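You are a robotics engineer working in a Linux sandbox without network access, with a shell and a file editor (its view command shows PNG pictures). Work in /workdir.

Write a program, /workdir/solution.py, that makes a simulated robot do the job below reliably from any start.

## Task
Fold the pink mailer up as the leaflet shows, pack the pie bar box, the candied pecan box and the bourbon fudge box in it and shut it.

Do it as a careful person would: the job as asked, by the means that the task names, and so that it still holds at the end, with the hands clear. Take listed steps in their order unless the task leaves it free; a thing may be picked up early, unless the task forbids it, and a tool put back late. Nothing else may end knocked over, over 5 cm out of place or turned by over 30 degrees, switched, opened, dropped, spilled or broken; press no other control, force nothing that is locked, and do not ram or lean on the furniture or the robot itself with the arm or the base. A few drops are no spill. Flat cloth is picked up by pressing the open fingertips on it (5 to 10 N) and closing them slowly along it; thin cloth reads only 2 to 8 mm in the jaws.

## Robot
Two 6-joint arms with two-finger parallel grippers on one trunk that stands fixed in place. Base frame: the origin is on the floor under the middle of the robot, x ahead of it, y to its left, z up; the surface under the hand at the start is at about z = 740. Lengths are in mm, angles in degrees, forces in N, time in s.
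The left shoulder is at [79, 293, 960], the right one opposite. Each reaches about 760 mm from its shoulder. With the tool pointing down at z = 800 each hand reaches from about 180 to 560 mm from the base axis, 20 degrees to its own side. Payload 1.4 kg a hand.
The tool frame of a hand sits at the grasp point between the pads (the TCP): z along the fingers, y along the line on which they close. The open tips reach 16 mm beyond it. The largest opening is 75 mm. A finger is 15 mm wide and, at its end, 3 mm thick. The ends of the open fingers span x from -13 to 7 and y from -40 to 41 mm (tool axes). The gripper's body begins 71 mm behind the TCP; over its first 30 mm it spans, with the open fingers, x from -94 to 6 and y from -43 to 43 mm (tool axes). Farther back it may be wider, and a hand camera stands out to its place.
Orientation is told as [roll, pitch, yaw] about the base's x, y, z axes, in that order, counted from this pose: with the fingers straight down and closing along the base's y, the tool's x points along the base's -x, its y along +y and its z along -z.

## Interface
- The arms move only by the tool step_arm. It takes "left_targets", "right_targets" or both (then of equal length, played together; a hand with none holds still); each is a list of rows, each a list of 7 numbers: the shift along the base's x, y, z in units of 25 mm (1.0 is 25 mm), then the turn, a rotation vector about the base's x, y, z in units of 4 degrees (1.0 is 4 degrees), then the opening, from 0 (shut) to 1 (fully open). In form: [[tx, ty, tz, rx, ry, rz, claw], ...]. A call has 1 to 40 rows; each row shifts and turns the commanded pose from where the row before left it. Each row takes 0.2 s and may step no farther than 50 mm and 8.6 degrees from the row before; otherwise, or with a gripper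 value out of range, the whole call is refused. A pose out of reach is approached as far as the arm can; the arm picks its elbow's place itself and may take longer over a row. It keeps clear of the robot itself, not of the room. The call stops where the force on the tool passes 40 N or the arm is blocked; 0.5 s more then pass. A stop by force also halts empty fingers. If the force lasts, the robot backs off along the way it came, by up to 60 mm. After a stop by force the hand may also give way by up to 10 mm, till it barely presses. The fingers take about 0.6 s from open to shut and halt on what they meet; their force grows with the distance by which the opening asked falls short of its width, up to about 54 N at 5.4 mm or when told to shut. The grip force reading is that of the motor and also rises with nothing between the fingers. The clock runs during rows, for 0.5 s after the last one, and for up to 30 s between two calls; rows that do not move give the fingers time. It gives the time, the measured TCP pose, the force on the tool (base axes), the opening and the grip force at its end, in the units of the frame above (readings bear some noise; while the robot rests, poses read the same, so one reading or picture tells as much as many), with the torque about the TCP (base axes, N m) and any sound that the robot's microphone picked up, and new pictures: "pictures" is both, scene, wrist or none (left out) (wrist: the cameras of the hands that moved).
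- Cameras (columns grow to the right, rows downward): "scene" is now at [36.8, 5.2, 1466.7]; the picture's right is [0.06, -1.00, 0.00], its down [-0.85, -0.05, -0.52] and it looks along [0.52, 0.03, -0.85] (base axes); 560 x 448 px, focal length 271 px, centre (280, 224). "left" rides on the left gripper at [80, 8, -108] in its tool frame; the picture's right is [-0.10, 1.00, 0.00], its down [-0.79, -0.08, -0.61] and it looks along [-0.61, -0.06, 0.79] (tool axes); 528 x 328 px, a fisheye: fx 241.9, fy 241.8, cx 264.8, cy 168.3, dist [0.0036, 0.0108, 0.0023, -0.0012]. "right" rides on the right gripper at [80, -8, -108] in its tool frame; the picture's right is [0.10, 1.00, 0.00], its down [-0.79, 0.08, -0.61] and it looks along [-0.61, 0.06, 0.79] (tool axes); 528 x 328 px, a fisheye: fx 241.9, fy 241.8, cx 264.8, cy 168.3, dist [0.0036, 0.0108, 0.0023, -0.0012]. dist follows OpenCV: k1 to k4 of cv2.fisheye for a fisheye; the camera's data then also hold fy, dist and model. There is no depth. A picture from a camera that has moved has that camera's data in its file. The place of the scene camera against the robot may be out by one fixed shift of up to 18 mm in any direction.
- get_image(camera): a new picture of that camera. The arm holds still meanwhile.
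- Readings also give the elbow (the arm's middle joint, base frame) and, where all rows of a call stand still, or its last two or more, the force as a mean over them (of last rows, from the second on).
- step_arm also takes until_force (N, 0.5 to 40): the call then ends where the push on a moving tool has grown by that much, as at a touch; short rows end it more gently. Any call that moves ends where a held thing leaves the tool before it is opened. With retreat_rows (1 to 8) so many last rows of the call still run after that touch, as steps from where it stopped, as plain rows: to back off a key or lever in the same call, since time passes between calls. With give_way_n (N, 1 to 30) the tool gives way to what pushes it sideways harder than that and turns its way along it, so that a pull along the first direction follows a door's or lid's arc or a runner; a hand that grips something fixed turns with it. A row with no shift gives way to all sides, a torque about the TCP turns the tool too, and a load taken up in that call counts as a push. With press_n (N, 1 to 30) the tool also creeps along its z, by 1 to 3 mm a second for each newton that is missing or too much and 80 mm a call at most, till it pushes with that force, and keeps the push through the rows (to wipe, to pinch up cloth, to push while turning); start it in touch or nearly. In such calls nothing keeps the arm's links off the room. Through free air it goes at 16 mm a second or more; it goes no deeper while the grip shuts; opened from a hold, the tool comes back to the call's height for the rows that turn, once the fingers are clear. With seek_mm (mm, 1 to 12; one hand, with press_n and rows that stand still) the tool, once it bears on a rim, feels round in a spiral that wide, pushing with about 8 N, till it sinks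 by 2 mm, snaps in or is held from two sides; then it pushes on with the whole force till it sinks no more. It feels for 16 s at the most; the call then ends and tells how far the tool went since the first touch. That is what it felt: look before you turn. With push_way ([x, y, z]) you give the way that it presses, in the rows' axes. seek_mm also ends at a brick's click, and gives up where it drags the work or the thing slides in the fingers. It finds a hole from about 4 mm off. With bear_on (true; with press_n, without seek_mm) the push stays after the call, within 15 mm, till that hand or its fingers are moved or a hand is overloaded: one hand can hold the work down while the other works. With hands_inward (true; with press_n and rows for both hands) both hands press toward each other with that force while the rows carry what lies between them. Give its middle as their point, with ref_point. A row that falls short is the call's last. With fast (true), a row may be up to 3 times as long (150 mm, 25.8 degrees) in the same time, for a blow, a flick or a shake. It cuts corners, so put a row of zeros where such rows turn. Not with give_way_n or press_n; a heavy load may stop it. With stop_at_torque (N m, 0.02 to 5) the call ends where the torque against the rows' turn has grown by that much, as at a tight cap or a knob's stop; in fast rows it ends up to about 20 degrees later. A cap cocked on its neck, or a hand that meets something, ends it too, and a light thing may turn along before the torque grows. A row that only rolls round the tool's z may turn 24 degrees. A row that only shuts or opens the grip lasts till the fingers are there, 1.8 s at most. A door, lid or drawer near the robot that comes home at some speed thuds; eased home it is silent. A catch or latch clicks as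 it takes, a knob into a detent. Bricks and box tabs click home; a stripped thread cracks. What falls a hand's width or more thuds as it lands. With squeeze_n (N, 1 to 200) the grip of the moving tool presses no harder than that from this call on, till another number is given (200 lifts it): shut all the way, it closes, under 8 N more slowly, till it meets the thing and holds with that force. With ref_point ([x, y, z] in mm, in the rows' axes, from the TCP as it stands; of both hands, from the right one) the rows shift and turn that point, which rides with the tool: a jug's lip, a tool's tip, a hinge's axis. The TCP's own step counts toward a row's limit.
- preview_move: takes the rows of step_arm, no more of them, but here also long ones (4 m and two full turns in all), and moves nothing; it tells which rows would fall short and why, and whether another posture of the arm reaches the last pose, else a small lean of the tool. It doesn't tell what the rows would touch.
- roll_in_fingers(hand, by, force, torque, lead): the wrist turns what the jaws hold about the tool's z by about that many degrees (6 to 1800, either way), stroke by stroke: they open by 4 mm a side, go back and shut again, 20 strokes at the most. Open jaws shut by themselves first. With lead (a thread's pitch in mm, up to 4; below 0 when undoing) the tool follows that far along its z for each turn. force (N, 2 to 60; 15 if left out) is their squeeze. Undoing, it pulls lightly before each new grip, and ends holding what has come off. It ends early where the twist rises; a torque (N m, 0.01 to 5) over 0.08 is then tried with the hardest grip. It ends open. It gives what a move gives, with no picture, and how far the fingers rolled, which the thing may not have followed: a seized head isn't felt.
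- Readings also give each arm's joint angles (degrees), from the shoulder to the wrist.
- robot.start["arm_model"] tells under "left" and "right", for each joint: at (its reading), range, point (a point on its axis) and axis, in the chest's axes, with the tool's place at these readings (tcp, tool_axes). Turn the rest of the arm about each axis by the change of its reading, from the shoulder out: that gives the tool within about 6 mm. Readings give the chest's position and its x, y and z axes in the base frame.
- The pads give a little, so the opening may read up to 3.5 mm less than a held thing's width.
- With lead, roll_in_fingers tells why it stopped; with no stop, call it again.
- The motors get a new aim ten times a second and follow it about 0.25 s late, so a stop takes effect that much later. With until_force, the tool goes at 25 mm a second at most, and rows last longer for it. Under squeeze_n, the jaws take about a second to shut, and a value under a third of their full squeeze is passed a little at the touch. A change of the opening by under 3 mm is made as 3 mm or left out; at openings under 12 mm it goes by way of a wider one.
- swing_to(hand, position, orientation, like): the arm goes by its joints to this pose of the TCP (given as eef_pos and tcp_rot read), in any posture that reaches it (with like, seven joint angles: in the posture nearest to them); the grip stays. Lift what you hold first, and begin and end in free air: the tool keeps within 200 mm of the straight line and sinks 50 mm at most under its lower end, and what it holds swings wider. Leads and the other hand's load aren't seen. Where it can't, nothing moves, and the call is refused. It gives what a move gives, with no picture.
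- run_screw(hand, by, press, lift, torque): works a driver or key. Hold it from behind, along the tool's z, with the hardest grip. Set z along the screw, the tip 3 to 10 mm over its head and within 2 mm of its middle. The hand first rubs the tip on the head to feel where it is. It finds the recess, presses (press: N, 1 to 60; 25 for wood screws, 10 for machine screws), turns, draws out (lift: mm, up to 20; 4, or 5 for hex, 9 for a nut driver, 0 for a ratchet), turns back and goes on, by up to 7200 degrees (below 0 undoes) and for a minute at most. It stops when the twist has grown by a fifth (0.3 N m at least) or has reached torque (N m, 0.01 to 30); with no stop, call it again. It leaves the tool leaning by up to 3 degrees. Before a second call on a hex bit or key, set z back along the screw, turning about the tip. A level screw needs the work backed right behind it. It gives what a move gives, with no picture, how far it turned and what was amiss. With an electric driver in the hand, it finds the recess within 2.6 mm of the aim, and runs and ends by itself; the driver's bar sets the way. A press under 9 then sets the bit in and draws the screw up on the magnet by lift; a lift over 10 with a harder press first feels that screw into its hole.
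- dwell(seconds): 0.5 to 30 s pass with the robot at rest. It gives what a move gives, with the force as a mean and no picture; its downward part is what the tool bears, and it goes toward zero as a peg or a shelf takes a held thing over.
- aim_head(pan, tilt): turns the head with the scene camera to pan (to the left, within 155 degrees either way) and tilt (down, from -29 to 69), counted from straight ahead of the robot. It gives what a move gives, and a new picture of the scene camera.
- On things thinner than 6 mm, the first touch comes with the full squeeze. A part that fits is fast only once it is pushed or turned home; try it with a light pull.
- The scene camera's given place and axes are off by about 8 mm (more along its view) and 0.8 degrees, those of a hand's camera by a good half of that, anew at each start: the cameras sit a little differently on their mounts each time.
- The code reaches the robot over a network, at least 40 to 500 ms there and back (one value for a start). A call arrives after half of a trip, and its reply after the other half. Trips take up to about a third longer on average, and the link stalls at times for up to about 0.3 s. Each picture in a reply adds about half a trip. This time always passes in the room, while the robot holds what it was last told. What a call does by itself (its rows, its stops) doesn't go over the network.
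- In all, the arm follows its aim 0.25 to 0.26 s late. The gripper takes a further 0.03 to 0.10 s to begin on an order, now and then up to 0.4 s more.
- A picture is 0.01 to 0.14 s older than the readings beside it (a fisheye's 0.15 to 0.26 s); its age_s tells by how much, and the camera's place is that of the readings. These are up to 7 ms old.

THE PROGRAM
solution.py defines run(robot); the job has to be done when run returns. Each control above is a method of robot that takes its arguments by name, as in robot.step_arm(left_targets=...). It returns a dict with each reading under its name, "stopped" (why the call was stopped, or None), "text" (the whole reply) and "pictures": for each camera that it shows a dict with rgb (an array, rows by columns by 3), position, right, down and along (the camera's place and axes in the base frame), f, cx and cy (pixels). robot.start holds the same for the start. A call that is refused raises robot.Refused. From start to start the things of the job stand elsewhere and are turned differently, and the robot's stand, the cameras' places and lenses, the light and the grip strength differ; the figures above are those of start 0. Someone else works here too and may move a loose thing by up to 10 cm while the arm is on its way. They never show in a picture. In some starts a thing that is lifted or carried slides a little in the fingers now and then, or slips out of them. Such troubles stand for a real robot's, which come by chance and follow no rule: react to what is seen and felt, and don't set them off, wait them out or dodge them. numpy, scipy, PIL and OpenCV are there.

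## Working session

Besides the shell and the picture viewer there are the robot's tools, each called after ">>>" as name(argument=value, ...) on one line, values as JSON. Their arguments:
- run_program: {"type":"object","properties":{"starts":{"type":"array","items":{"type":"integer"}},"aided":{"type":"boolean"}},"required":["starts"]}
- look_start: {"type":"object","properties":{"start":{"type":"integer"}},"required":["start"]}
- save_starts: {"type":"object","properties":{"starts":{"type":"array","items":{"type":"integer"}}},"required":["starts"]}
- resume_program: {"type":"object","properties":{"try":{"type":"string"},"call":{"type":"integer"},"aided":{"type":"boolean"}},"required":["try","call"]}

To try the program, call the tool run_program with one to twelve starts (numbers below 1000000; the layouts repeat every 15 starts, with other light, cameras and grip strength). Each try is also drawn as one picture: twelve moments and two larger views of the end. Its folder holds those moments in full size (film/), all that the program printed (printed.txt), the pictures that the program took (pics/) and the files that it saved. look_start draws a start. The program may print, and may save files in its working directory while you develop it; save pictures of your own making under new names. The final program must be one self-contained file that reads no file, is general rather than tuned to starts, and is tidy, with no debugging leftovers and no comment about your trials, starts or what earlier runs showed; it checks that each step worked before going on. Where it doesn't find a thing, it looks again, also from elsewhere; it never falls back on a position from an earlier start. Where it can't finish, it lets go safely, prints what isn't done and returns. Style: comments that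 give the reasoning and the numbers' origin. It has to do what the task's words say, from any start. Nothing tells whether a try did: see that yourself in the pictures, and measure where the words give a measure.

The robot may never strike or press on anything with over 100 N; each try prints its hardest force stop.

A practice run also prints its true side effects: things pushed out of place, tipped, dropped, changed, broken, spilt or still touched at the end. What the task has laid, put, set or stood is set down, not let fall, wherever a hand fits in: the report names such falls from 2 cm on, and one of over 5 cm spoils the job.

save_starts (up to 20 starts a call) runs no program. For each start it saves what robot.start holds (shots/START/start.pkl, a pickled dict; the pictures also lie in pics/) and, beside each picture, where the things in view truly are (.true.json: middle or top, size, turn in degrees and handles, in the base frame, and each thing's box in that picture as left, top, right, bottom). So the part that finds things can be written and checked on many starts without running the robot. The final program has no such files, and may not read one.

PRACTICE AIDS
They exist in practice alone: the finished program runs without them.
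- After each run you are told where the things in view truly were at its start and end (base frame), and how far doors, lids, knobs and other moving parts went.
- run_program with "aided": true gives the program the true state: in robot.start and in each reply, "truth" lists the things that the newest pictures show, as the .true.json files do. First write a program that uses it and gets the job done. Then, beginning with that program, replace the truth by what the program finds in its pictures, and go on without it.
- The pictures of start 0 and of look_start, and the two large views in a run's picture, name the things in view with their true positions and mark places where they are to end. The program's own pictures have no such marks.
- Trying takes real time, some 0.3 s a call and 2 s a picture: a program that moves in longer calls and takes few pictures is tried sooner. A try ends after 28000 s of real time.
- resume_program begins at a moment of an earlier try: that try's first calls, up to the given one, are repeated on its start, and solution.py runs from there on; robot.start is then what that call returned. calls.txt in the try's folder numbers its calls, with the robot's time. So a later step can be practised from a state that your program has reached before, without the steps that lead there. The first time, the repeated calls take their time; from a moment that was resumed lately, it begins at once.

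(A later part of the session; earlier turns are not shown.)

```bash
cd /workdir; cat src/p4.py src/p6.py
```

```text
# -------------------------------------------------------------------------------------- looking


def post(s):
    """Where a hand waits between steps: beside the mailer, its camera looking at it from the side."""
    return Way((385, s * 255, 960), lean(s, 30, 8, 75))


def aside(s):
    """Where an arm hides nothing of the table from the head's camera."""
    return Way((255, s * 540, 950), lean(s, 8, 8))


def look_from(bot, place, pictures='both'):
    """Brings both hands to place(side); the two still rows let the arms settle before the pictures."""
    bot.go({s: place(s) for s in HAND}, step=40, turn=8, hold=2, pictures=pictures)
    return list(bot.views().values())


def spreads(pose, creases):
    return np.r_[pose, pose, pose / 3, np.full(len(NAMES) - 1, creases)]


def find_blank(bot):
    """Finds the flat blank with the head's camera; gives that view, fitted to it, and the fit's information."""
    for pan, tilt in ((0, 58), (0, 50), (20, 58), (-20, 58), (0, 66)):
        bot.go({s: aside(s) for s in HAND}, step=40, turn=8)
        bot.reply = bot.robot.aim_head(pan=pan, tilt=tilt)
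        view = bot.views()[0]
        bot.box = Box(search_pose([view], Box()))
        info, matched = fit_edges([view], bot.box, spreads(10, .01), (10, 1), (6, 4, 3, 2))
        if matched > .6:
            return view, info
    raise Failed('the flat mailer is not to be seen')


# Tip x, y from the hands' midline, height, tilt, fwd, yaw: poses as varied as those of the work to come.
CALIBRATION_POSES = ((400, 170, 170, 25, 10, 20), (380, 130, 120, 25, 12, 75), (450, 140, 80, 55, 15, 85),
                     (440, 120, 70, 58, 25, 0), (340, 150, 60, 50, 5, -15), (330, 120, 70, 12, 8, 0),
                     (470, 110, 90, 5, 30, 10), (420, 140, 110, 0, 5, 80), (350, 160, 100, 40, 25, 45),
                     (460, 170, 60, 20, 5, -20), (390, 110, 150, 45, 0, 10), (430, 120, 60, 30, 20, 55))


def calibrate(bot):
    """Finds the joints' offsets and the cameras' mounts from pictures of the flat blank.

    The read poses of the hands are off by up to 6 degrees, the folds need them within about 2 mm. Each
    picture tells how its camera must move for the blank's outline to fit; these moves are explained by six
    offsets and a mount per arm, the head camera's mount and the blank's pose (33 unknowns)."""
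    find_blank(bot)
    midline = np.clip(bot.box.to_base((50, 0, 0))[1], -60, 60)
    shots = [bot.reply]
    for k, (x, y, z, *angles) in enumerate(CALIBRATION_POSES):
        shift = midline + (0, 50, -50)[k % 3]
        bot.go({s: Way((x, shift + s * y, TABLE + z), lean(s, *angles), 30) for s in HAND},
               step=35, turn=8, hold=2, pictures='wrist', may_stop=True)
        shots.append(bot.reply)
    view = look_from(bot, aside, 'scene')[0]
    last, box = bot.reply, bot.box.but()
    if np.linalg.norm(search_pose([view], box)[:2] - box.pose[:2]) > 18:
        raise Failed('the mailer was moved during the calibration')
    first = {1: 0, -1: 12, 0: 24}
    prior = np.diag(1 / np.r_[np.tile([2.5] * 6 + [4] * 3 + [.6] * 3, 2), [8] * 3, [.8] * 3, [20, 20, 3]] ** 2)
    x = np.zeros(33)
    for reaches in ((14, 8, 5, 3, 3), (6, 4, 3, 2)):
        data = []
        for bot.reply in shots:
            for s, view in bot.views().items():
                p, R, J = view.p, view.R, np.zeros((6, 33))
                if reaches[0] > 10:
                    lock_on(view, bot.box)
                info, matched = fit_edges([view], bot.box.but(), spreads(.01, .01), (15, 5), reaches)
                if matched < .6:
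                    continue
                if s:
                    _, _, points, axes = bot.arm[s].fk(bot.joints(s))
                    J[:, first[s]:first[s] + 6] = np.vstack([np.radians(np.cross(axes, p - points)).T, axes.T])
                m = first[s] + 6 * abs(s)
                J[:3, m:m + 3] = J[3:, m + 3:m + 6] = R
                J[:2, 30:32] = -np.eye(2)
                J[:, 32] = -np.r_[np.radians(np.cross(UP, p - bot.box.to_base((0, 0, 0)))), UP]
                # The joints' play leaves each picture about 0.6 mm and 0.2 degrees off on its own.
                cover = np.linalg.inv(info[-6:, -6:] + 1e-4 * np.eye(6)) + np.diag([.36] * 3 + [.04] * 3)
                data.append((s, J, np.r_[view.p - p, to_rv(view.R @ R.T)], np.linalg.inv(cover)))
        d = np.zeros(33)
        for k in range(6):
            misses = [(y - J @ d) @ W @ (y - J @ d) for _, J, y, W in data]
            rows = [(J, y, W / (1 + min(k, 1) * miss / 20)) for (_, J, y, W), miss in zip(data, misses)]
            d = np.linalg.solve(prior + sum(J.T @ W @ J for J, _, W in rows),
                                sum(J.T @ W @ y for J, y, W in rows) - prior @ x)
        x += d
        bot.box.state[:3] += d[30:]
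        for s, m in first.items():
            bot.mount[s] = bot.mount[s] + d[m + 6 * abs(s):][:6]
            if s:
                bot.arm[s].offsets = bot.arm[s].offsets + d[m:m + 6]
    bot.reply = last
    agreeing = [s for (s, *_), miss in zip(data, misses) if miss < 30]
    if min(agreeing.count(s) for s in HAND) < 7:
        raise Failed('the calibration pictures disagree')


def survey(bot, *creases):
    """Measures the mailer from both posts and the head; creases names those that may be far from expected."""
    views = look_from(bot, post)
    found = []
    for anywhere in (False, True):
        box, cameras = bot.box.but(), [copy.copy(view) for view in views]
        if anywhere:
            box.state[:3] = search_pose(views, box)
        for _ in range(2):
            box.state[:3] = climb(lambda p: overlap(views, box.but(p)), box.pose, (8, 8, 3), 2)[0]
            scan_creases(views, box, creases)
        _, matched = fit_edges(cameras, box, spreads(6, 6), (.8, .25), (7, 5, 4, 3, 2))
        found.append((matched, box))
        if matched > .7:
            break
    bot.matched, bot.box = max(found, key=lambda f: f[0])
    if abs(bot.box.pose[2]) < 30:
        poses = {name: find_good(views, name, bot.box, inside=True) for name in bot.brought}
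        bot.packed = {name: V(*bot.box.from_base(V(*pose[:2], TABLE))[:2], wrap(2 * (pose[2] - bot.box.pose[2])) / 2)
                      for name, pose in poses.items() if pose is not None}
    bot.resync()


def via(bot, s, *ways, **options):
    return bot.go({s: list(ways)}, **options)


def withdraw(bot):
    """Backs both hands out from wherever they are: along the fingers, which taper, then over the lid."""
    for s in (bot.busy, -bot.busy):
        here = bot.here(s)
        if min(np.linalg.norm(here.p - place(s).p) for place in (post, aside)) < 30:
            continue
        here = here.but(w=min(75, bot.width(s) + 8))
        via(bot, s, here, hold=2, may_stop=True, squeeze_n=200)
        via(bot, s, here.but(-110 * here.R[:, 2]), step=12, may_stop=True)
        x, y, _ = bot.tip(s)
        if s * y < 120:
            via(bot, s, Way((min(x, 360), y, 990), lean(s, 50, 10)), step=15, may_stop=True)
        via(bot, s, post(s), may_stop=True)


# ---------------------------------------------------------------------------------------- goods

WORK_ZONE = (-365, 330)         # y between which the blank and the fingers sweep the table


def locate_goods(bot, names):
    """Finds these goods on the table with the arms aside, turning the head for any that it misses."""
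    for name in names:
        bot.goods.pop(name, None)
    bot.go({s: aside(s) for s in HAND}, step=40, turn=8)
    for pan in (0, 25, -25):
        bot.reply = bot.robot.aim_head(pan=pan, tilt=58)
        views = [bot.views()[0]]
        for name in set(names) - set(bot.goods):
            pose = find_good(views, name, bot.box)
            if pose is not None:
                bot.goods[name] = pose
        if set(names) <= set(bot.goods):
            break
    if pan:
        bot.reply = bot.robot.aim_head(pan=0, tilt=58)


def grip_way(s, pose, fwd, z=TABLE):
    """Jaws round a good that lies at pose, the tool pointing along it by fwd.

    The pads reach ahead of a leaning tip, so the tip goes 12 mm short of the middle, 10 mm over the ground."""
    Z = yawed(pose[2])
    return Way(V(*pose[:2], z) + Z @ V(-12, 0, 10), Z @ lean(s, 0, fwd), 72)


def plate_gap(arm, way):
    """How far the gripper, its camera and the wrist stay ahead of the robot's own plate."""
    q, _ = arm.ik(way.tcp(), way.R, arm.q0)
    corners = np.vstack(arm_solids(arm, q, way.w, False)[:5])
    return corners[corners[:, 2] < PLATE[:, 2].max() + 25, 0].min() - PLATE[:, 0].max() + 10


def choose_grip(bot, pose, leans):
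    """The hand, the good's pose as seen from the end that is gripped, and the lean; None if out of reach."""
    s = 1 if pose[1] > 0 else -1
    options = []
    for flip in (0, 180):
        for rank, fwd in enumerate(leans):
            way = grip_way(s, pose + (0, 0, flip), fwd)
            room = min(min(bot.arm[s].slack(w), plate_gap(bot.arm[s], w)) for w in (way, way.but(120 * UP)))
            if room > 3:
                options.append((min(room, 12) - 3 * rank, flip, fwd))
    if options:
        _, flip, fwd = max(options)
        return s, pose + (0, 0, flip), fwd


def rake(bot, pose):
    """Draws a good that no grip reaches toward the shoulder, with the fingertips behind it."""
    s = 1 if pose[1] > 0 else -1
    away = V(*pose[:2], 0) - V(*bot.arm[s].points[0, :2], 0)
    heading = np.degrees(np.arctan2(away[1], away[0]))
    u, skew = unit(away), heading - pose[2]
    edge = min(GOOD[0] / 2 / (abs(cos(skew)) + 1e-6), (GOOD[1] / 2 + 12 * abs(cos(skew))) / (abs(sin(skew)) + 1e-6))
    for fwd in (25, 33, 40, 46):        # beyond 46 degrees the hand's camera would touch the table
        behind = Way(V(*pose[:2], TABLE + 9) + u * (edge + 16 + fwd / 4), yawed(heading) @ lean(s, 0, fwd), 20)
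        if bot.arm[s].slack(behind.but(30 * UP)) > -1:
            break
    via(bot, s, behind.but(70 * UP - 60 * u), behind.but(30 * UP), may_stop=True)
    drawn = behind.but(-u * np.clip(np.linalg.norm(away) - 430, 60, 140))
    via(bot, s, behind, drawn, drawn.but(10 * u + 5 * UP), drawn.but(80 * UP + 10 * u), step=12, may_stop=True)


def pick(bot, name, leans):
    """Grips and lifts a good. Gives the hand and its lean, or None if no grip with these leans reaches it."""
    for _ in range(3):
        choice = choose_grip(bot, bot.goods[name], leans)
        if choice is None:
            return None
        s, pose, fwd = choice
        way = grip_way(s, pose, fwd)
        via(bot, s, way.but(120 * UP), way.but(60 * UP), step=35, turn=8, hold=2, pictures='wrist')
        # Someone may have moved it meanwhile, and the hand's camera sees it better anyway.
        seen = find_good([bot.views()[s]], name, bot.box)
        if seen is None:
            raise Failed(f'the {name} box is not where it was')
        bot.goods[name] = seen
        if np.linalg.norm(seen[:2] - pose[:2]) < 25:
            break
    way = grip_way(s, V(*seen[:2], pose[2] + wrap(2 * (seen[2] - pose[2])) / 2), fwd)
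    via(bot, s, way.but(30 * UP), way, step=12, hold=1)
    via(bot, s, way.but(w=0), hold=4, squeeze_n=16)
    convey(bot, s, way.but(35 * UP, w=0))
    return s, fwd


def holds_good(bot, s):
    return 39 < bot.width(s) < 51


def convey(bot, s, *ways, **options):
    """Moves a gripped good and checks that it is still between the jaws."""
    if not via(bot, s, *ways, may_stop=True, **options) or not holds_good(bot, s):
        raise Failed('the good is not in the hand, or it met something')


def lower(bot, s, way):
    """Lowers a gripped good to way, or until it touches down; tells whether it got there."""
    via(bot, s, way.but(-3 * UP), step=5, hold=1, may_stop=True, until_force=9)
    return bot.tip(s)[2] < way.p[2] + 9


def gap_to(pose, others):
    """Least distance on the table from a good's centre line to these outlines, less half the good's width."""
    line = [V(*pose[:2]) + t * V(cos(pose[2]), sin(pose[2])) for t in (-30, 0, 30)]
    return min(-cv2.pointPolygonTest(cv2.convexHull(P[:, :2].astype(np.float32)), tuple(p), True)
               for P in others for p in line) - GOOD[1] / 2


def in_the_way(pose):
    y = good_corners(pose)[:, 1]
    return y.max() > WORK_ZONE[0] and y.min() < WORK_ZONE[1]


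def lay_aside(bot, name, s, fwd):
    """Sets the good in the hand down beside the work zone, lengthwise, where it is easy to grip again."""
    others = outlines(bot.box) + [good_corners(pose) for other, pose in bot.goods.items() if other != name]
    spots = [V(x, y, 0) for y in ((420, 500) if s > 0 else (-440, -400)) for x in (420, 370, 480)]
    way = grip_way(s, max(spots, key=lambda pose: min(gap_to(pose, others), 45)), fwd).but(w=0)
    convey(bot, s, way.but(35 * UP), way.but(15 * UP), step=20)
    lower(bot, s, way)
    bot.brought.discard(name)
    here = bot.here(s).but(w=68)
    via(bot, s, here, here, here.but(70 * UP), step=15, squeeze_n=200)


def park(bot, name):
    held = pick(bot, name, (27, 15, 36, 4, -6))
    if held is None:
        rake(bot, bot.goods[name])
    else:
        lay_aside(bot, name, *held)


def clear_table(bot):
    """Parks every good that lies where the mailer is to be folded."""
    for _ in range(9):
        locate_goods(bot, GOODS)
        names = [name for name, pose in bot.goods.items() if in_the_way(pose)]
        if not names:
            return
        try:
            park(bot, max(names, key=lambda name: abs(bot.goods[name][1])))
        except Failed:
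            withdraw(bot)


# --------------------------------------------------------------------------- moving the mailer

ACROSS = V(397, 30, -90)        # lid to the right: each long crease lies between the hands
AHEAD = V(430, 0, 0)            # lid away from the robot: each side faces a hand
NEAR = V(382, 0, 0)             # the same, with the wings in reach
SHUT = V(392, 45, -87)          # lid to the right again: one hand is before the tuck flap, one behind the lid

DRAG_SPOTS = [(x, s * y) for s in HAND for x, y in
              ((-92, 128), (92, 128), (207, 120), (280, 45), (0, 205), (0, 135), (-95, 55), (190, 45))]


def drag(bot, goal):
    """One stroke of both fingertips pressed on the flat blank, toward the goal pose.

    Finger and table grip the card about equally, so the fingers must be far apart and on small flaps to turn
    it, and about a tenth of the turn is lost. They keep 285 mm ahead, where there is always table."""
    box = bot.box
    pivot, end = box.to_base((50, 0, 0)), Box(goal).to_base((50, 0, 0))
    turns = {np.clip(1.12 * wrap(goal[2] - box.pose[2]), -most, most) for most in (75, 55, 35, 15, 0)}
    best = (-np.inf,)
    for turn, shift in [(turn, part * (end - pivot)) for turn in turns for part in (1, .6, .3)]:
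        paths = np.array([[pivot + t * shift + yawed(t * turn) @ (box.to_base((*spot, CARD)) - pivot)
                           for t in np.linspace(0, 1, 9)] for spot in DRAG_SPOTS])
        usable = {s: paths[(paths[..., 0].min(1) > 285) & (paths[..., 0].max(1) < 580)
                           & (np.linalg.norm(paths[..., :2] - bot.arm[s].points[0, :2], axis=2).max(1) < 550)]
                  for s in HAND}
        for left in usable[1]:
            for right in usable[-1]:
                apart = (left - right)[:, 1].min()
                span = min(np.linalg.norm(left[0] - right[0]), 400)
                score = abs(turn) + np.linalg.norm(shift) / 3 + span / 3 + apart / 20
                if apart > 160 and score > best[0]:
                    best = (score, {1: left, -1: right}, turn / 1.12, shift)
    if len(best) == 1:
        raise Failed('no place to press on the blank')
    _, path, turn, shift = best

    def way(s, k):
        p = path[s][k]
        return Way(p, lean(s, 8 + max(0, 100 - s * p[1]) / 8, np.interp(p[0], [400, 600], [0, 25])))

    bot.go({s: way(s, 0).but(30 * UP) for s in HAND}, step=35, turn=8)
    bot.go({s: way(s, 0).but(F=-7 * UP) for s in HAND}, step=10, hold=1)
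    for s in HAND:      # each millimetre of error in height is 2 N, so the height is taken from the touch
        path[s][:, 2] = bot.tip(s)[2]
    bot.go({s: [way(s, k).but(F=5 * unit(path[s][k] - path[s][k - 1]) - 10 * UP) for k in range(1, 9)]
            for s in HAND}, step=14, hold=1)
    bot.go({s: [bot.here(s).but(z * UP) for z in (3, 45)] for s in HAND}, step=12)
    yaw = box.pose[2] + turn
    box.state[:3] = (*(pivot + shift - yawed(yaw) @ V(50, 0, 0))[:2], yaw)


def front_grip(box, y, flip, tilt, up=38):
    """Jaws astride the front wall at Y = y, so far up the wall, leaning along it by tilt."""
    R = box.axes @ rv(0, box['front'] - 90, 0) @ rv(tilt, 0, 0) @ yawed(flip) @ DOWNWARD
    return Way(box.to_base(box.on('front', -64 - up, y, 0)), R)


def seize(bot, s, way, squeeze):
    via(bot, s, way.but(-80 * way.R[:, 2], w=40), step=35, turn=8)
    via(bot, s, way.but(w=40), step=20)
    via(bot, s, way, hold=3, squeeze_n=squeeze)
    if not 1 < bot.width(s) < 8:
        raise Failed('the front wall is not between the jaws')


def let_go(bot, s):
    here = bot.here(s).but(w=40)
    via(bot, s, here, here, here.but(-80 * here.R[:, 2]), squeeze_n=200)


def carry(bot, goal):
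    """Pinches the front wall and slides the mailer as far toward the goal pose as one wrist can turn."""
    box = bot.box
    change = V(*(goal[:2] - box.pose[:2]), wrap(goal[2] - box.pose[2]))
    stages = [box.but(box.pose + t * change) for t in np.linspace(0, 1, 7)]
    options = []
    for s in HAND:
        for grip in [(s * 45, flip, tilt) for flip in (90, -90) for tilt in (0, 12, -12)]:
            ways = [front_grip(stage, *grip) for stage in stages]
            room = [bot.arm[s].slack(way) if s * way.p[1] > -45 else -1
                    for way in [front_grip(box, *grip, up=118)] + ways]
            n = (np.minimum.accumulate(room) > 6).sum()
            options.append((n, min(*room[:max(n, 1)], 20) - abs(grip[2]) / 4, s, ways))
    n, _, s, ways = max(options, key=lambda option: option[:2])
    if n < 3:
        raise Failed('the front wall is out of reach')
    seize(bot, s, ways[0], 30)
    via(bot, s, *[way.but(2 * UP) for way in ways[1:n - 1]], step=12, turn=4, hold=1)
    bot.box = stages[n - 2]
    let_go(bot, s)


# ------------------------------------------------------------------------------------- the job


def next_step(bot):
    """The first thing that the measured state still lacks: (function, its arguments, pose that it needs)."""
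    box = bot.box
    if box['front'] < 45 or box['back'] < 45:
        if box['tuck'] < 30:
            return (prise_lid if tuck_gap(box) < 8 else crease_tuck), (), ACROSS
        return (crease_front if box['front'] < 9 else raise_walls), (), ACROSS
    for s, side in HAND.items():
        for end, wall in ((-1, 'front'), (1, 'back')):
            if box[f'{side} {wall} ear'] < 55:
                return fold_ear, (s, end), AHEAD
    for s in (-1, 1):
        if bot.latched[s] < 2:
            return (crease_side if box[HAND[s] + ' outer'] < 10 else roll_side), (s,), AHEAD
    if len(bot.packed) < len(GOODS):
        for s, side in HAND.items():
            if box[side + ' wing'] < 80 and not bot.packed:
                return fold_wing, (s,), NEAR + (0, 0, s * 4)
        if box['lid'] > -13:
            return open_lid, (), NEAR
        if len(bot.packed) == 2 and middle_gap(bot)[1] < 52:
            return spread, (), NEAR
        return pack, (next(name for name in GOODS if name not in bot.packed),), NEAR
    if box['lid'] < 84:
        return shut, (), SHUT
    return None


def work(bot):
    while (step := next_step(bot)) is not None:
        action, arguments, pose = step
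        box = bot.box
        tolerance = (20, 6)
        if np.linalg.norm(box.pose[:2] - pose[:2]) > tolerance[0] or abs(wrap(box.pose[2] - pose[2])) > tolerance[1]:
            key, most = ('move for', action.__name__, *arguments), 8
            action, arguments = (drag if box['front'] < 45 else carry), (pose,)
        else:
            key, most = (action.__name__, *arguments), 4
        bot.tries[key] = bot.tries.get(key, 0) + 1
        if bot.tries[key] > most:
            raise Failed(f'{key} did not work')
        bot.station = pose[2]
        try:
            changed = action(bot, *arguments) or ()
        except Failed:
            withdraw(bot)
            changed = NAMES[1:]
        survey(bot, *changed)


def run(robot):
    bot = Bot(robot)
    try:
        calibrate(bot)
        clear_table(bot)
        survey(bot)
        work(bot)
    except Failed as reason:
        withdraw(bot)
        print('Not finished:', reason)
```

```bash
cd /workdir; cat src/p2.py src/dbg.py; cat eq trs
```

```text
# --------------------------------------------------------------------------------------- vision


class View:
    """One picture with its camera: place p and axes R (right, down, along) in the base frame."""

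    def __init__(self, picture, p, R):
        self.p, self.R = p, R
        self.f = V(picture['f'], picture.get('fy', picture['f']))
        self.centre = V(picture['cx'], picture['cy'])
        self.dist = picture.get('dist')
        rgb = np.asarray(picture['rgb'])
        self.size = V(rgb.shape[1], rgb.shape[0])
        # Differences of log colours depend little on shading; the 12 keeps dark pixels from being noisy.
        self.log = np.log(cv2.GaussianBlur(rgb.astype(np.float32), (0, 0), .7) + 12)
        self.pink = (self.log[..., 0] + self.log[..., 2]) / 2 - self.log[..., 1]
        self.hidden = np.zeros(rgb.shape[:2], np.uint8)
        if self.dist is not None:       # the black corners of a fisheye picture
            black = cv2.morphologyEx((rgb.max(2) < 14).astype(np.uint8), cv2.MORPH_OPEN, np.ones((5, 5)))
            self.hidden = cv2.dilate(black, np.ones((9, 9)))
        self.card = None

    def _bend(self, t):
        return 1 + t * t * np.polyval(np.asarray(self.dist)[::-1], t * t)

    def project(self, P):
        d = (P - self.p) @ self.R
        if self.dist is None:
            return self.centre + self.f * d[..., :2] / np.maximum(d[..., 2:], 20)
        r = np.linalg.norm(d[..., :2], axis=-1, keepdims=True) + 1e-9
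        t = np.arctan2(r, d[..., 2:])
        return self.centre + self.f * d[..., :2] / r * t * self._bend(np.minimum(t, 1.6))

    def rays(self, uv):
        xy = (uv - self.centre) / self.f
        r = np.linalg.norm(xy, axis=-1, keepdims=True) + 1e-9
        t = np.arctan(r) if self.dist is None else r / self._bend(r / self._bend(r))
        return np.concatenate([xy / r * np.sin(t), np.cos(t)], -1) @ self.R.T

    @staticmethod
    def pick(image, uv, outside=0):
        """The image's values at the pixels uv."""
        grid = uv.astype(np.float32).reshape(len(uv), -1, 2)
        values = cv2.remap(image, grid, None, cv2.INTER_LINEAR, borderValue=outside)
        return values.reshape(*uv.shape[:-1], *image.shape[2:])

    def fill(self, outlines, hull=False):
        """Mask of the polygons (or of their convex hulls) whose corners are given in the base frame."""
        mask = np.zeros_like(self.hidden)
        for outline in outlines:
            uv = np.round(self.project(outline) * 8).astype(np.int32)
            cv2.fillPoly(mask, [cv2.convexHull(uv) if hull else uv], 1, shift=3)
        return mask

    def hide(self, solids):
        """Leaves out what these convex solids cover, and rates every other pixel from -1 to 1 for card."""
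        ahead = [P[(P - self.p) @ self.R[:, 2] > 20] for P in solids]
        self.hidden |= cv2.dilate(self.fill([P for P in ahead if len(P) > 2], hull=True), np.ones((5, 5)))
        # Wood is the least pink large surface; the card lies 0.16 to 0.28 above it, grey 0.04.
        wood = np.percentile(self.pink[self.hidden == 0], 20)
        self.card = np.clip((self.pink - wood - .11) / .04, -1, 1) * (self.hidden == 0)


def cuboid(lo, hi):
    return np.array([(x, y, z) for x in (lo[0], hi[0]) for y in (lo[1], hi[1]) for z in (lo[2], hi[2])], float)


def arm_solids(arm, q, width, own_camera):
    """Convex solids round an arm; its own camera sees only the gripper."""
    p, R, joints, _ = arm.fk(q)
    # A finger widens from its tip to its carriage, by 45 degrees on the tool's -x side.
    finger = np.vstack([cuboid((-8, -2, 18), (9, 5, 18)), cuboid((-58, -2, -34), (10, 27, -34)),
                        cuboid((-96, -2, -66), (10, 29, -50))]) + (0, width / 2, 0)
    parts = [finger, finger * (1, -1, 1), cuboid((-96, -45, -90), (10, 45, -54))]
    if own_camera:
        return [P @ R.T + p for P in parts]
    parts += [cuboid((-80, -36, -200), (-8, 36, -86)), cuboid((-10, -22, -140), (104, 22, -104))]
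    ball = np.vstack([cuboid((-.6,) * 3, (.6,) * 3), np.eye(3), -np.eye(3)])
    links = [np.vstack([joints[i] + r * ball, joints[i + 1] + r * ball])
             for i, r in ((1, 70), (2, 60), (3, 62), (4, 50))]
    return [P @ R.T + p for P in parts] + links


PLATE = cuboid((0, -420, 850), (165, 420, 890))         # the plate that the arms stand on


def _outlines():
    """Points every 6 mm along each panel's outline with outward normals, and each panel's convex hull."""
    panel, points, normals, hulls = [], [], [], []
    for k, name in enumerate(NAMES):
        corners = np.array(PANELS[name][3], np.float32)
        if cv2.contourArea(corners, True) < 0:
            corners = corners[::-1]
        for a, b in zip(corners, np.roll(corners, -1, 0)):
            n = max(1, round(np.linalg.norm(b - a) / 6))
            along = unit(b - a)
            for t in (np.arange(n) + .5) / n:
                panel.append(k)
                points.append((*(a + t * (b - a)), 0))
                normals.append((along[1], -along[0], 0))
        hull = cv2.convexHull(corners)[:, 0].astype(float)
        out = np.array([unit(e)[::-1] * (1, -1) for e in np.roll(hull, -1, 0) - hull])
        hulls.append((out.T, (out * hull).sum(1)))
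    return np.array(panel), np.array(points, float), np.array(normals, float), hulls


EDGE_PANEL, EDGE_POINT, EDGE_NORMAL, HULLS = _outlines()
EDGE_SPLIT = np.flatnonzero(np.diff(EDGE_PANEL)) + 1
MOVES = np.eye(len(NAMES), dtype=bool)                  # MOVES[k, j]: panel k swings with crease j
for _k in range(1, len(NAMES)):
    MOVES[_k] |= MOVES[PARENT[_k]]


def outline_points(Rs, ts):
    return np.einsum('nij,nj->ni', Rs[EDGE_PANEL], EDGE_POINT) + ts[EDGE_PANEL]


def outlines(box):
    return np.split(outline_points(*box.frames()), EDGE_SPLIT)


def overlap(views, box):
    """Card pixels less other pixels inside the mailer's silhouette, summed over the views."""
    polygons = outlines(box)
    return sum(float(np.vdot(view.fill(polygons).astype(np.float32), view.card)) for view in views)


def cast(Rs, ts, eye, rays):
    """Distance along each ray to the first panel that it meets, and that panel (-1: none)."""
    far, hit = np.full(len(rays), np.inf), np.full(len(rays), -1)
    for k, (R, t, (normals, reach)) in enumerate(zip(Rs, ts, HULLS)):
        o, d = (eye - t) @ R, rays @ R
        u = (np.sign(o[2]) * CARD / 2 - o[2]) / (d[:, 2] + 1e-12)
        met = (u > 0) & (u < far) & ((o[:2] + u[:, None] * d[:, :2]) @ normals < reach + .4).all(1)
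        far[met], hit[met] = u[met], k
    return far, hit


def visible_edges(view, Rs, ts):
    """Outline points that the view shows: place, pixel, outward normal, panel, whether card lies behind."""
    R = Rs[EDGE_PANEL]
    X = outline_points(Rs, ts)
    facing = ((view.p - X) * R[:, :, 2]).sum(1)
    X = X + np.sign(facing)[:, None] * R[:, :, 2] * CARD / 2
    out = np.einsum('nij,nj->ni', R, EDGE_NORMAL)
    uv, distance = view.project(X), np.linalg.norm(X - view.p, axis=1)
    along = view.project(X + np.cross(R[:, :, 2], out)) - uv
    n = along[:, ::-1] * (1, -1) / (np.linalg.norm(along, axis=1, keepdims=True) + 1e-9)
    n *= np.sign((n * (view.project(X + out) - uv)).sum(1))[:, None]
    far, hit = cast(Rs, ts, view.p, view.rays(np.clip(np.r_[uv - 1.5 * n, uv + 2.5 * n], 0, view.size)))
    inside, beyond = np.split(hit, 2)
    flush = (abs((R[:, :, 2] * Rs[beyond, :, 2]).sum(1)) > .97) & (far[len(X):] < distance + 12)
    shown = ((inside == EDGE_PANEL) & ~flush & (abs(facing) > .06 * distance)
             & (uv > 4).all(1) & (uv < view.size - 5).all(1) & (view.pick(view.hidden, uv, 1) == 0))
    return X[shown], uv[shown], n[shown], EDGE_PANEL[shown], beyond[shown] >= 0


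def seek_edges(view, uv, n, inner, reach):
    """Looks along the normals for the edge; gives its offset in pixels and its strength.

    Against the table an edge is a drop in pinkness; against other card it is a step in brightness."""
    steps = np.arange(-reach - 2, reach + 3.)
    line = uv[:, None] + steps[:, None] * n[:, None]

    def drop(image):
        p = view.pick(image, line)
        return (p[:, :-4] + p[:, 1:-3] - p[:, 3:-1] - p[:, 4:]) / 2

    r = drop(view.pink) / .2
    r = np.where(inner[:, None], np.maximum(r, abs(drop(view.log[..., 0])) / .3), r)
    hidden = view.pick(view.hidden, line, 1) > 0
    r[hidden[:, :-4] | hidden[:, 4:]] = 0
    near = np.exp(-.5 * (steps[2:-2] / reach) ** 2)
    i = ((np.minimum(r, 1) + .2 * r) * near)[:, 1:-1].argmax(1) + 1
    a, b, c = (r[np.arange(len(i)), i + k] for k in (-1, 0, 1))
    return steps[2:-2][i] + np.clip((a - c) / (2 * np.minimum(a - 2 * b + c, -1e-6)), -1, 1), b


def fit_edges(views, box, spread, play, reaches):
    """Robust least squares of the mailer's state and of a small shift of each camera on the edges seen.

    spread and play are the standard deviations expected of the state and of a camera (mm, degrees).
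    Box and views are changed. Gives the edges' information matrix and the share of the silhouette matched."""
    m = len(box.state)
    prior = np.diag(1 / np.r_[spread, np.tile(np.repeat(play, 3), len(views))] ** 2)
    total = np.zeros(len(prior))
    for reach in reaches:
        Rs, ts = box.frames()
        hinges, axes = np.einsum('kij,kj->ki', Rs, HINGE) + ts, np.einsum('kij,kj->ki', Rs, AXIS)
        axes[0] = UP
        rows = []
        for i, view in enumerate(views):
            X, uv, n, panel, inner = visible_edges(view, Rs, ts)
            if not len(X):
                continue
            offset, strength = seek_edges(view, uv, n, inner, reach)
            G = np.stack([((view.project(X + e / 10) - uv) * n).sum(1) * 10 for e in np.eye(3)], 1)
            J = np.zeros((len(X), len(prior)))
            J[:, :2] = G[:, :2]
            J[:, 2:m] = np.radians((np.cross(axes, X[:, None] - hinges) * G[:, None]).sum(2)) * MOVES[panel]
            J[:, m + 6 * i:m + 6 * i + 6] = -np.c_[G, np.radians(np.cross(X - view.p, G))]
            rows.append((J, offset, strength, inner))
        if not rows:
            return 0 * prior, 0
        J, offset, strength, inner = map(np.concatenate, zip(*rows))
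        trust = np.clip((strength - .2) / .3, 0, 1) * np.where(inner, .3, 1) / 4     # 2 px for a good edge
        x = np.zeros(len(prior))
        for k in range(8):
            miss = offset - J @ x
            w = trust / (1 + (miss / max(.8, reach / (2 + 1.2 * k))) ** 2) ** 2
            info = J.T @ (J * w[:, None])
            x = np.linalg.solve(info + prior, J.T @ (w * offset) - prior @ total)
        total += x
        box.state += x[:m]
        for view, d in zip(views, x[m:].reshape(-1, 6)):
            view.p, view.R = view.p + d[:3], rv(*d[3:]) @ view.R
    return info, ((abs(miss) < 1.5) & (strength > .3) & ~inner).sum() / max(40, (~inner).sum())


def climb(score, x, steps, halvings):
    """Coordinate ascent of score from x, in steps that are halved so many times."""
    x, best = V(*x), score(x)
    for size in .5 ** np.arange(halvings + 1):
        for _ in range(12):
            trials = [x + sign * size * d for d in np.diag(steps) for sign in (1, -1)]
            scores = [score(t) for t in trials]
            if max(scores) <= best:
                break
            x, best = trials[int(np.argmax(scores))], max(scores)
    return x, best


def search_pose(views, box):
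    """The mailer's pose from anywhere on the table, for its present shape; views[0] is the scene camera's."""
    view = views[0]
    centres = [P.mean(0) for P in outlines(box.but((0, 0, 0)))]
    probes = np.vstack([c + .75 * (P[::5] - c) for c, P in zip(centres, outlines(box.but((0, 0, 0))))])
    grid = np.array([(x, y, 0) for x in range(220, 700, 15) for y in range(-360, 400, 15)], float)
    card, found = cv2.GaussianBlur(view.card, (0, 0), 1.5), []
    for yaw in range(-180, 180, 10):
        score = view.pick(card, view.project(grid[:, None] + probes @ yawed(yaw).T)).mean(1)
        pose = (*grid[score.argmax(), :2], yaw)
        found.append((overlap(views, box.but(pose)), pose))
    tops = [climb(lambda p: overlap(views, box.but(p)), pose, (12, 12, 4), 2) for _, pose in sorted(found)[-4:]]
    return max(tops, key=lambda top: top[1])[0]


def scan_creases(views, box, names):
    """Tries each named crease over its whole range. The expected angle wins where the views cannot tell."""
    expected = box.but()
    for name in 2 * list(names):
        low = -70 if name == 'lid' else -30 if 'ear' in name else 0
        angles = np.r_[box[name], np.arange(low, 125, 7.)]
        scores = [overlap(views, box.but(**{name: a})) - .6 * abs(a - expected[name]) for a in angles]
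        box[name] = angles[int(np.argmax(scores))]


def lock_on(view, box):
    """Turns a camera that may be off by many degrees until the mailer's silhouette falls on the card."""
    mask, card = (cv2.resize(a.astype(np.float32), None, fx=.25, fy=.25, interpolation=cv2.INTER_AREA)
                  for a in (view.fill(outlines(box)), view.card))
    match = cv2.matchTemplate(np.pad(card, 12), mask, cv2.TM_CCORR)
    du, dv = np.degrees((V(*cv2.minMaxLoc(match)[3]) - 12) * 4 / view.f)
    view.R = view.R @ rv(dv, -du, 0)


GOOD = V(90, 46, 20)                    # length, width and height of each small box
GOODS = ('pie bar', 'candied pecan', 'bourbon fudge')


def good_corners(pose, z=TABLE):
    return cuboid(-GOOD * (.5, .5, 0), GOOD * (.5, .5, 1)) @ yawed(pose[2]).T + (*pose[:2], z)


def colour_map(view, name, box, inside):
    """Rates each pixel from -1 to 1 for the colour of this good, and from 0 to 1 for bare wood.

    Against the wood the pie bar box is redder (pinkness +0.1), the pecan box greener (red -0.3), the fudge box
    lacks blue (yellow +0.5) and the card has more of it (yellow -0.5)."""
    red, yellow = view.log[..., 0] - view.log[..., 1], view.log[..., 1] - view.log[..., 2]
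    shown = (view.hidden == 0) & (cv2.dilate(view.fill(outlines(box)), np.ones((3, 3))) == 0)
    table = view.fill([cuboid((300, -480, TABLE), (680, 540, TABLE))], hull=True).astype(bool) & shown
    red, yellow = red - np.median(red[table]), yellow - np.median(yellow[table])
    rating = {'pie bar': np.min([(red - yellow - .08) / .06, (red + .03) / .04, (yellow + .27) / .05], 0),
              'candied pecan': np.minimum((yellow - red - .09) / .06, (-red - .1) / .06),
              'bourbon fudge': (yellow - .17) / .1}[name]
    if inside:      # only what shows through the mailer's opening; there shaded card is as red as the pie bar box
        wings = [P for panel, P in zip(NAMES, outlines(box)) if 'wing' in panel]
        opening = view.fill([box.to_base(cuboid((-60, -92, 65), (60, 92, 65)))], hull=True)
        shown = (view.hidden == 0) & (opening > view.fill(wings))
        if name == 'pie bar':
            card = np.percentile(yellow[view.fill(outlines(box)) > 0], 35)
            rating = np.min([(yellow - card - .08) / .04, (.25 - yellow) / .1, (red + .03) / .05], 0)
        return np.clip(rating, -1, 1) * shown, np.zeros_like(red)
    wood = (abs(red) < .06) & (abs(yellow) < .1)
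    return np.clip(rating, -1, 1) * shown, np.where(shown, wood, .6).astype(np.float32)


def find_good(views, name, box, inside=False):
    """Pose (x, y, direction of the long side) of a good on the table or in the mailer, or None.

    views[0] does the search, all views refine it."""
    maps = [colour_map(view, name, box, inside) for view in views]
    px, z = 4, TABLE + CARD * inside
    xs, ys = np.arange(170, 790, px), np.arange(-580, 660, px)
    plan = np.stack([*np.meshgrid(xs, ys, indexing='ij'), np.full((len(xs), len(ys)), z + 14)], -1)
    colour, wood = (views[0].pick(a, views[0].project(plan)) for a in maps[0])
    u, v = np.mgrid[-20:21, -20:21] * px
    best = (-9,)
    for yaw in range(0, 180, 12):
        # Distance outside the good's rectangle: its colour within, wood in a ring round it.
        d = np.maximum(abs(u * cos(yaw) + v * sin(yaw)) - GOOD[0] / 2, abs(v * cos(yaw) - u * sin(yaw)) - GOOD[1] / 2)
        within, ring = (k.astype(np.float32) / k.sum() for k in (d < 0, (d > 10) & (d < 24)))
        score = cv2.filter2D(colour, -1, within - ring / 2) + cv2.filter2D(wood, -1, ring)
        i, j = np.unravel_index(score.argmax(), score.shape)
        best = max(best, (score[i, j], (xs[i], ys[j], yaw)))

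    def masks(pose):
        corners = good_corners(pose, z)         # in the mailer, neighbours hide all but the top
        return [view.fill([corners[1::2] if inside else corners], hull=True) for view in views]

    def match(pose):
        return sum(float((mask * m[0]).sum()) for mask, m in zip(masks(pose), maps))

    pose, score = climb(match, best[1], (6, 6, 8), 3)
    shown = sum(np.count_nonzero(mask * m[0]) for mask, m in zip(masks(pose), maps))
    return pose if score > (.1 if inside else .2) * shown and shown > .4 * masks(pose)[0].sum() else None

# ================================================================ development harness (not in the final file)
import pickle, sys, time, traceback, base64
LOG = []; OUT = []; G = dict(n=0, truth={}, gauge=np.zeros(3), t0=time.time())
TN = {'lid': 'lid', 'tuck flap': 'tuck', 'front wall': 'front', 'back wall': 'back'}
for _sd in ('left', 'right'):
    for _a, _b in (('inner wall', 'inner'), ('wall top', 'top'), ('outer wall', 'outer'), ('lid wing', 'wing'), ('back ear', 'back ear'), ('front ear', 'front ear')): TN[_sd + ' ' + _a] = _sd + ' ' + _b
def short(n): w = n.split(); return n[:2] if len(w) == 1 else w[0][0].upper() + (w[1][:2] if len(w) == 2 else w[1][0] + 'e')
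def say(*a, loud=False):
    OUT.append(' '.join(map(str, a)))
    if loud: print(OUT[-1])
def true_box(T=None):
    b = Box(); b.tilt = 0
    for t in (T or G['truth']).values():
        if t['name'] == 'pink mailer': b.state[:3] = V(*t['centre'][:2], wrap(t['yaw'] + 90)); b.tilt = t['tilt']
        if 'now' in t and t['name'][12:] in TN: b[TN[t['name'][12:]]] = t['now']
    return b
def fmt(v): return ','.join(f'{x:.0f}' for x in v)
def state_line(b, names=None): return f"M[{fmt(b.pose)}]" + (f"t{b.tilt}" if getattr(b, 'tilt', 0) else '') + ' ' + ' '.join(f'{short(n)}{b[n]:.0f}' for n in NAMES[1:] if abs(b[n]) > 2 and (names is None or n in names))
def caller():
    f = sys._getframe(1); o = []
    while f:
        if f.f_code.co_name not in ('go', 'via', '_via', '<listcomp>', 'call', 'caller', 'convey', 'look_from', 'work', 'run', '<lambda>', 'wrapped') and f.f_code.co_name in globals(): o.append(f'{f.f_code.co_name}:{f.f_lineno}')
        f = f.f_back
    return o[0] if o else ''
class Spy:
    def __init__(s, robot): s.r = robot; s.start = robot.start; s.Refused = robot.Refused; s.bot = None
    def __getattr__(s, name):
        def call(**kw):
            who = caller(); extra = name == 'step_arm' and 'pictures' not in kw and FILM and who.split(':')[0] in FILM and all(r[-1][:6] == [0] * 6 for k, r in kw.items() if k.endswith('targets'))
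            if extra: kw['pictures'] = FILM_CAMS
            if type(s.r).__name__ == 'Fake': s.r.tag = who
            r = getattr(s.r, name)(**kw); G['n'] += 1
            if type(s.r).__name__ == 'Fake': return r
            seen = [t['name'][12:] for t in r.get('truth', [])] if r.get('pictures') else []
            if seen: G['truth'].update({t['name']: t for t in r['truth']})
            d = dict(r); d.update(n=G['n'], tag=who, T=dict(G['truth'])); d['pictures'] = {k: {**p, 'rgb': cv2.imencode('.jpg' if extra else '.png', np.ascontiguousarray(p['rgb'][..., ::-1]))[1].ravel()} for k, p in (r.get('pictures') or {}).items()}; LOG.append(d)
            b = s.bot; old = b.reply; b.reply = r; o = f"{G['n']} {who}"; tb = true_box(); ref = tb.but(tb.pose + G['gauge']) if seen else b.box
            for k in HAND:
                if HAND[k] + '_targets' in kw or r['stopped']: o += f" {HAND[k][0]}[{fmt(ref.from_base(b.tip(k)))}]F[{fmt(b.force(k) @ ref.axes)}]w{b.width(k):.0f}"
            b.reply = old
            if seen: o += ' ' + state_line(tb, [TN.get(n) for n in seen])
            note = [l[:120] for l in r['text'].split('\n') if ' hand' in l or 'sound' in l or 'heard' in l or 'click' in l]
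            say(o, *note)
            if r['stopped'] and 'held' not in r['stopped'] or 'out of reach' in r['text']: say('  !', G['n'], who, note[0][:100] if note else '', loud=True)
            return r
        return call
def snapshot(bot): return pickle.dumps({**{k: v for k, v in bot.__dict__.items() if k not in ('robot', 'reply', 'arm', 'target', 'box')}, 'offsets': {s: bot.arm[s].offsets for s in HAND}, 'state': bot.box.state, 'gauge': G['gauge'], 'n': G['n']})
def restore(bot, blob):
    d = pickle.loads(blob); bot.box = Box(); bot.box.state = d.pop('state'); G['gauge'] = d.pop('gauge'); G['n'] = d.pop('n')
    for s, o in d.pop('offsets').items(): bot.arm[s].offsets = o
    bot.__dict__.update(d); bot.packed = dict(bot.packed); bot.target = {s: post(s) for s in HAND}
_survey = survey
def survey(bot, *creases):
    before = bot.box.state.copy(); t = time.time(); _survey(bot, *creases); last = [r for r in LOG if r.get('pictures') or r is LOG[0]][-1]; last.update(before=before, creases=creases)
    tb = true_box()
    if G['truth']:
        if not G['gauge'].any(): G['gauge'] = V(*(bot.box.pose - tb.pose)[:2], wrap(bot.box.pose[2] - tb.pose[2]))
        e = bot.box.state - tb.state; e[:3] -= G['gauge']; e[2] = wrap(e[2])
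        seen = [TN.get(t['name'][12:]) for t in last.get('truth', [])]
        bad = {n: e[2 + k] for k, n in enumerate(NAMES) if k and n in seen and abs(e[2 + k]) > 6}
        say(f"== {G['n']} {G.get('step', '')} {state_line(tb)} | m{bot.matched:.2f} e[{fmt(e[:3])}]", *[f'{short(n)}{v:+.0f}' for n, v in bad.items()])
        if CHEAT:
            if abs(e[:3]).max() > 6: bot.box.state[:3] -= e[:3]
            for n, v in bad.items():
                if abs(v) > 10: bot.box[n] = tb[n]
    else: say(f"== {G['n']} {G.get('step', '')} {state_line(bot.box)} | m{bot.matched:.2f}")
    if bot.packed or 'pack' in G.get('step', ''):
        ref = tb.but(tb.pose + G['gauge']); o = f"{G['n']}   packed"
        for n in GOODS:
            t = G['truth'].get(n + ' box')
            if t: o += f" {n[:3]} T[{fmt(tb.from_base(V(*t['centre'])))},{wrap(2 * (t['yaw'] + 90 - tb.pose[2])) / 2:.0f}]t{t['tilt']}"
            if n in bot.packed: o += f"[{fmt(bot.packed[n])}]"
        say(o)
    LOG[-1]['snap'] = snapshot(bot); G['step'] = ''
    if STOP and STOP(bot): raise SystemExit
def _wrap(f):
    def wrapped(bot, *a):
        G['step'] = f.__name__ + (str([x for x in a if not isinstance(x, np.ndarray)]) if a else ''); G.setdefault('path', []).append(G['step'].replace('[]', '').replace(' ', ''))
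        try: return f(bot, *a)
        except Failed as e: G['step'] += ' FAILED'; say('  FAILED', G['n'], G['step'], str(e)[:70], loud=True); raise
    wrapped.__name__ = f.__name__; return wrapped
for _n in 'calibrate park drag carry prise_lid crease_tuck crease_front raise_walls fold_ear push_upright crease_side roll_side open_lid fold_wing pack spread shut press_lid reopen'.split():
    if _n in globals(): globals()[_n] = _wrap(globals()[_n])
_locate = locate_goods
def locate_goods(bot, names):
    _locate(bot, names); o = f"-- {G['n']} goods"
    for n in names:
        t = G['truth'].get(n + ' box'); p = bot.goods.get(n)
        o += f" {n[:3]} " + ('NONE' if p is None else f'[{fmt(p)}]') + (f"e[{fmt([*(p[:2] - t['centre'][:2]), wrap(2 * (p[2] - t['yaw'] - 90)) / 2])}]" if t and p is not None else '')
    say(o); LOG[-1]['snap0'] = snapshot(bot)
_run, _Bot = run, Bot
def Bot(robot): robot.bot = _Bot(robot); return robot.bot
def run(robot):
    spy = Spy(robot)
    try:
        if RESUME:
            bot = Bot(spy); restore(bot, base64.b64decode(RESUME))
            try: survey(bot, *NAMES[1:]); work(bot)
            except Failed as e: print('Not finished:', e)
        else: _run(spy)
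    except SystemExit: pass
    except Exception: print(traceback.format_exc()[-900:])
    finally:
        if type(robot).__name__ != 'Fake':
            pickle.dump(LOG, open('log.pkl', 'wb')); open('trace.txt', 'w').write('\n'.join(OUT) + '\n')
CHEAT = True; FILM = (); FILM_CAMS = 'scene'; RESUME = None; STOP = None
_scan = scan_creases
def scan_creases(views, box, names):
    _scan(views, box, names)
    if sys._getframe(1).f_code.co_name != 'survey': say(G['n'], 'scan', state_line(box, names))
SPLIT = ()
_via = via
def via(bot, s, *ways, **o):
    if sys._getframe(1).f_code.co_name in SPLIT and 'hold' in o: return all([_via(bot, s, w, **o) for w in ways])
    return _via(bot, s, *ways, **o)
#!/bin/bash
# eq RUN/START [from] : survey lines, only the changed panels
python3 - "$@" <<'P'
import sys,re
a=int(sys.argv[2]) if len(sys.argv)>2 else 0; b=int(sys.argv[3]) if len(sys.argv)>3 else 9999; old={}
for l in open('/workdir/runs/'+sys.argv[1].replace('/','_start')+'/trace.txt'):
    if not l.startswith('=='): continue
    m=re.match(r'== (\d+) (.*?) ?(M\[.*?\](?:t\d+)?) (.*)\| (.*)',l); cur={k:int(v) for k,v in re.findall(r'([A-Za-z]+)(-?\d+)',m[4])}
    ch=' '.join(f'{k}{cur.get(k,0)}' for k in {**old,**cur} if abs(cur.get(k,0)-old.get(k,0))>2); old={k:(cur.get(k,0) if abs(cur.get(k,0)-old.get(k,0))>2 else old.get(k,0)) for k in {**old,**cur}}
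    if a<=int(m[1])<=b: print(m[1],m[2].replace('[]','').replace(' ','')[:20],m[3][1:],ch,'|',re.sub(r'e\[-?[0-2],-?[0-2],-?[0-1]\]','',m[5])[2:])
P
#!/bin/bash
# compact trace: trs RUN/START a b PATTERN [DROP regex of panels]
./tr $1 $2 $3 400 | grep -E "${4:-.}" | sed -E "s/ (${5:-zzz})-?[0-9]+//g; s/stopped in row/STOP/; s/\((left|right) hand\)//; s/the held thing left the tool.*/held/; s/the force on the tool/F/" | cut -c1-${6:-150}
```

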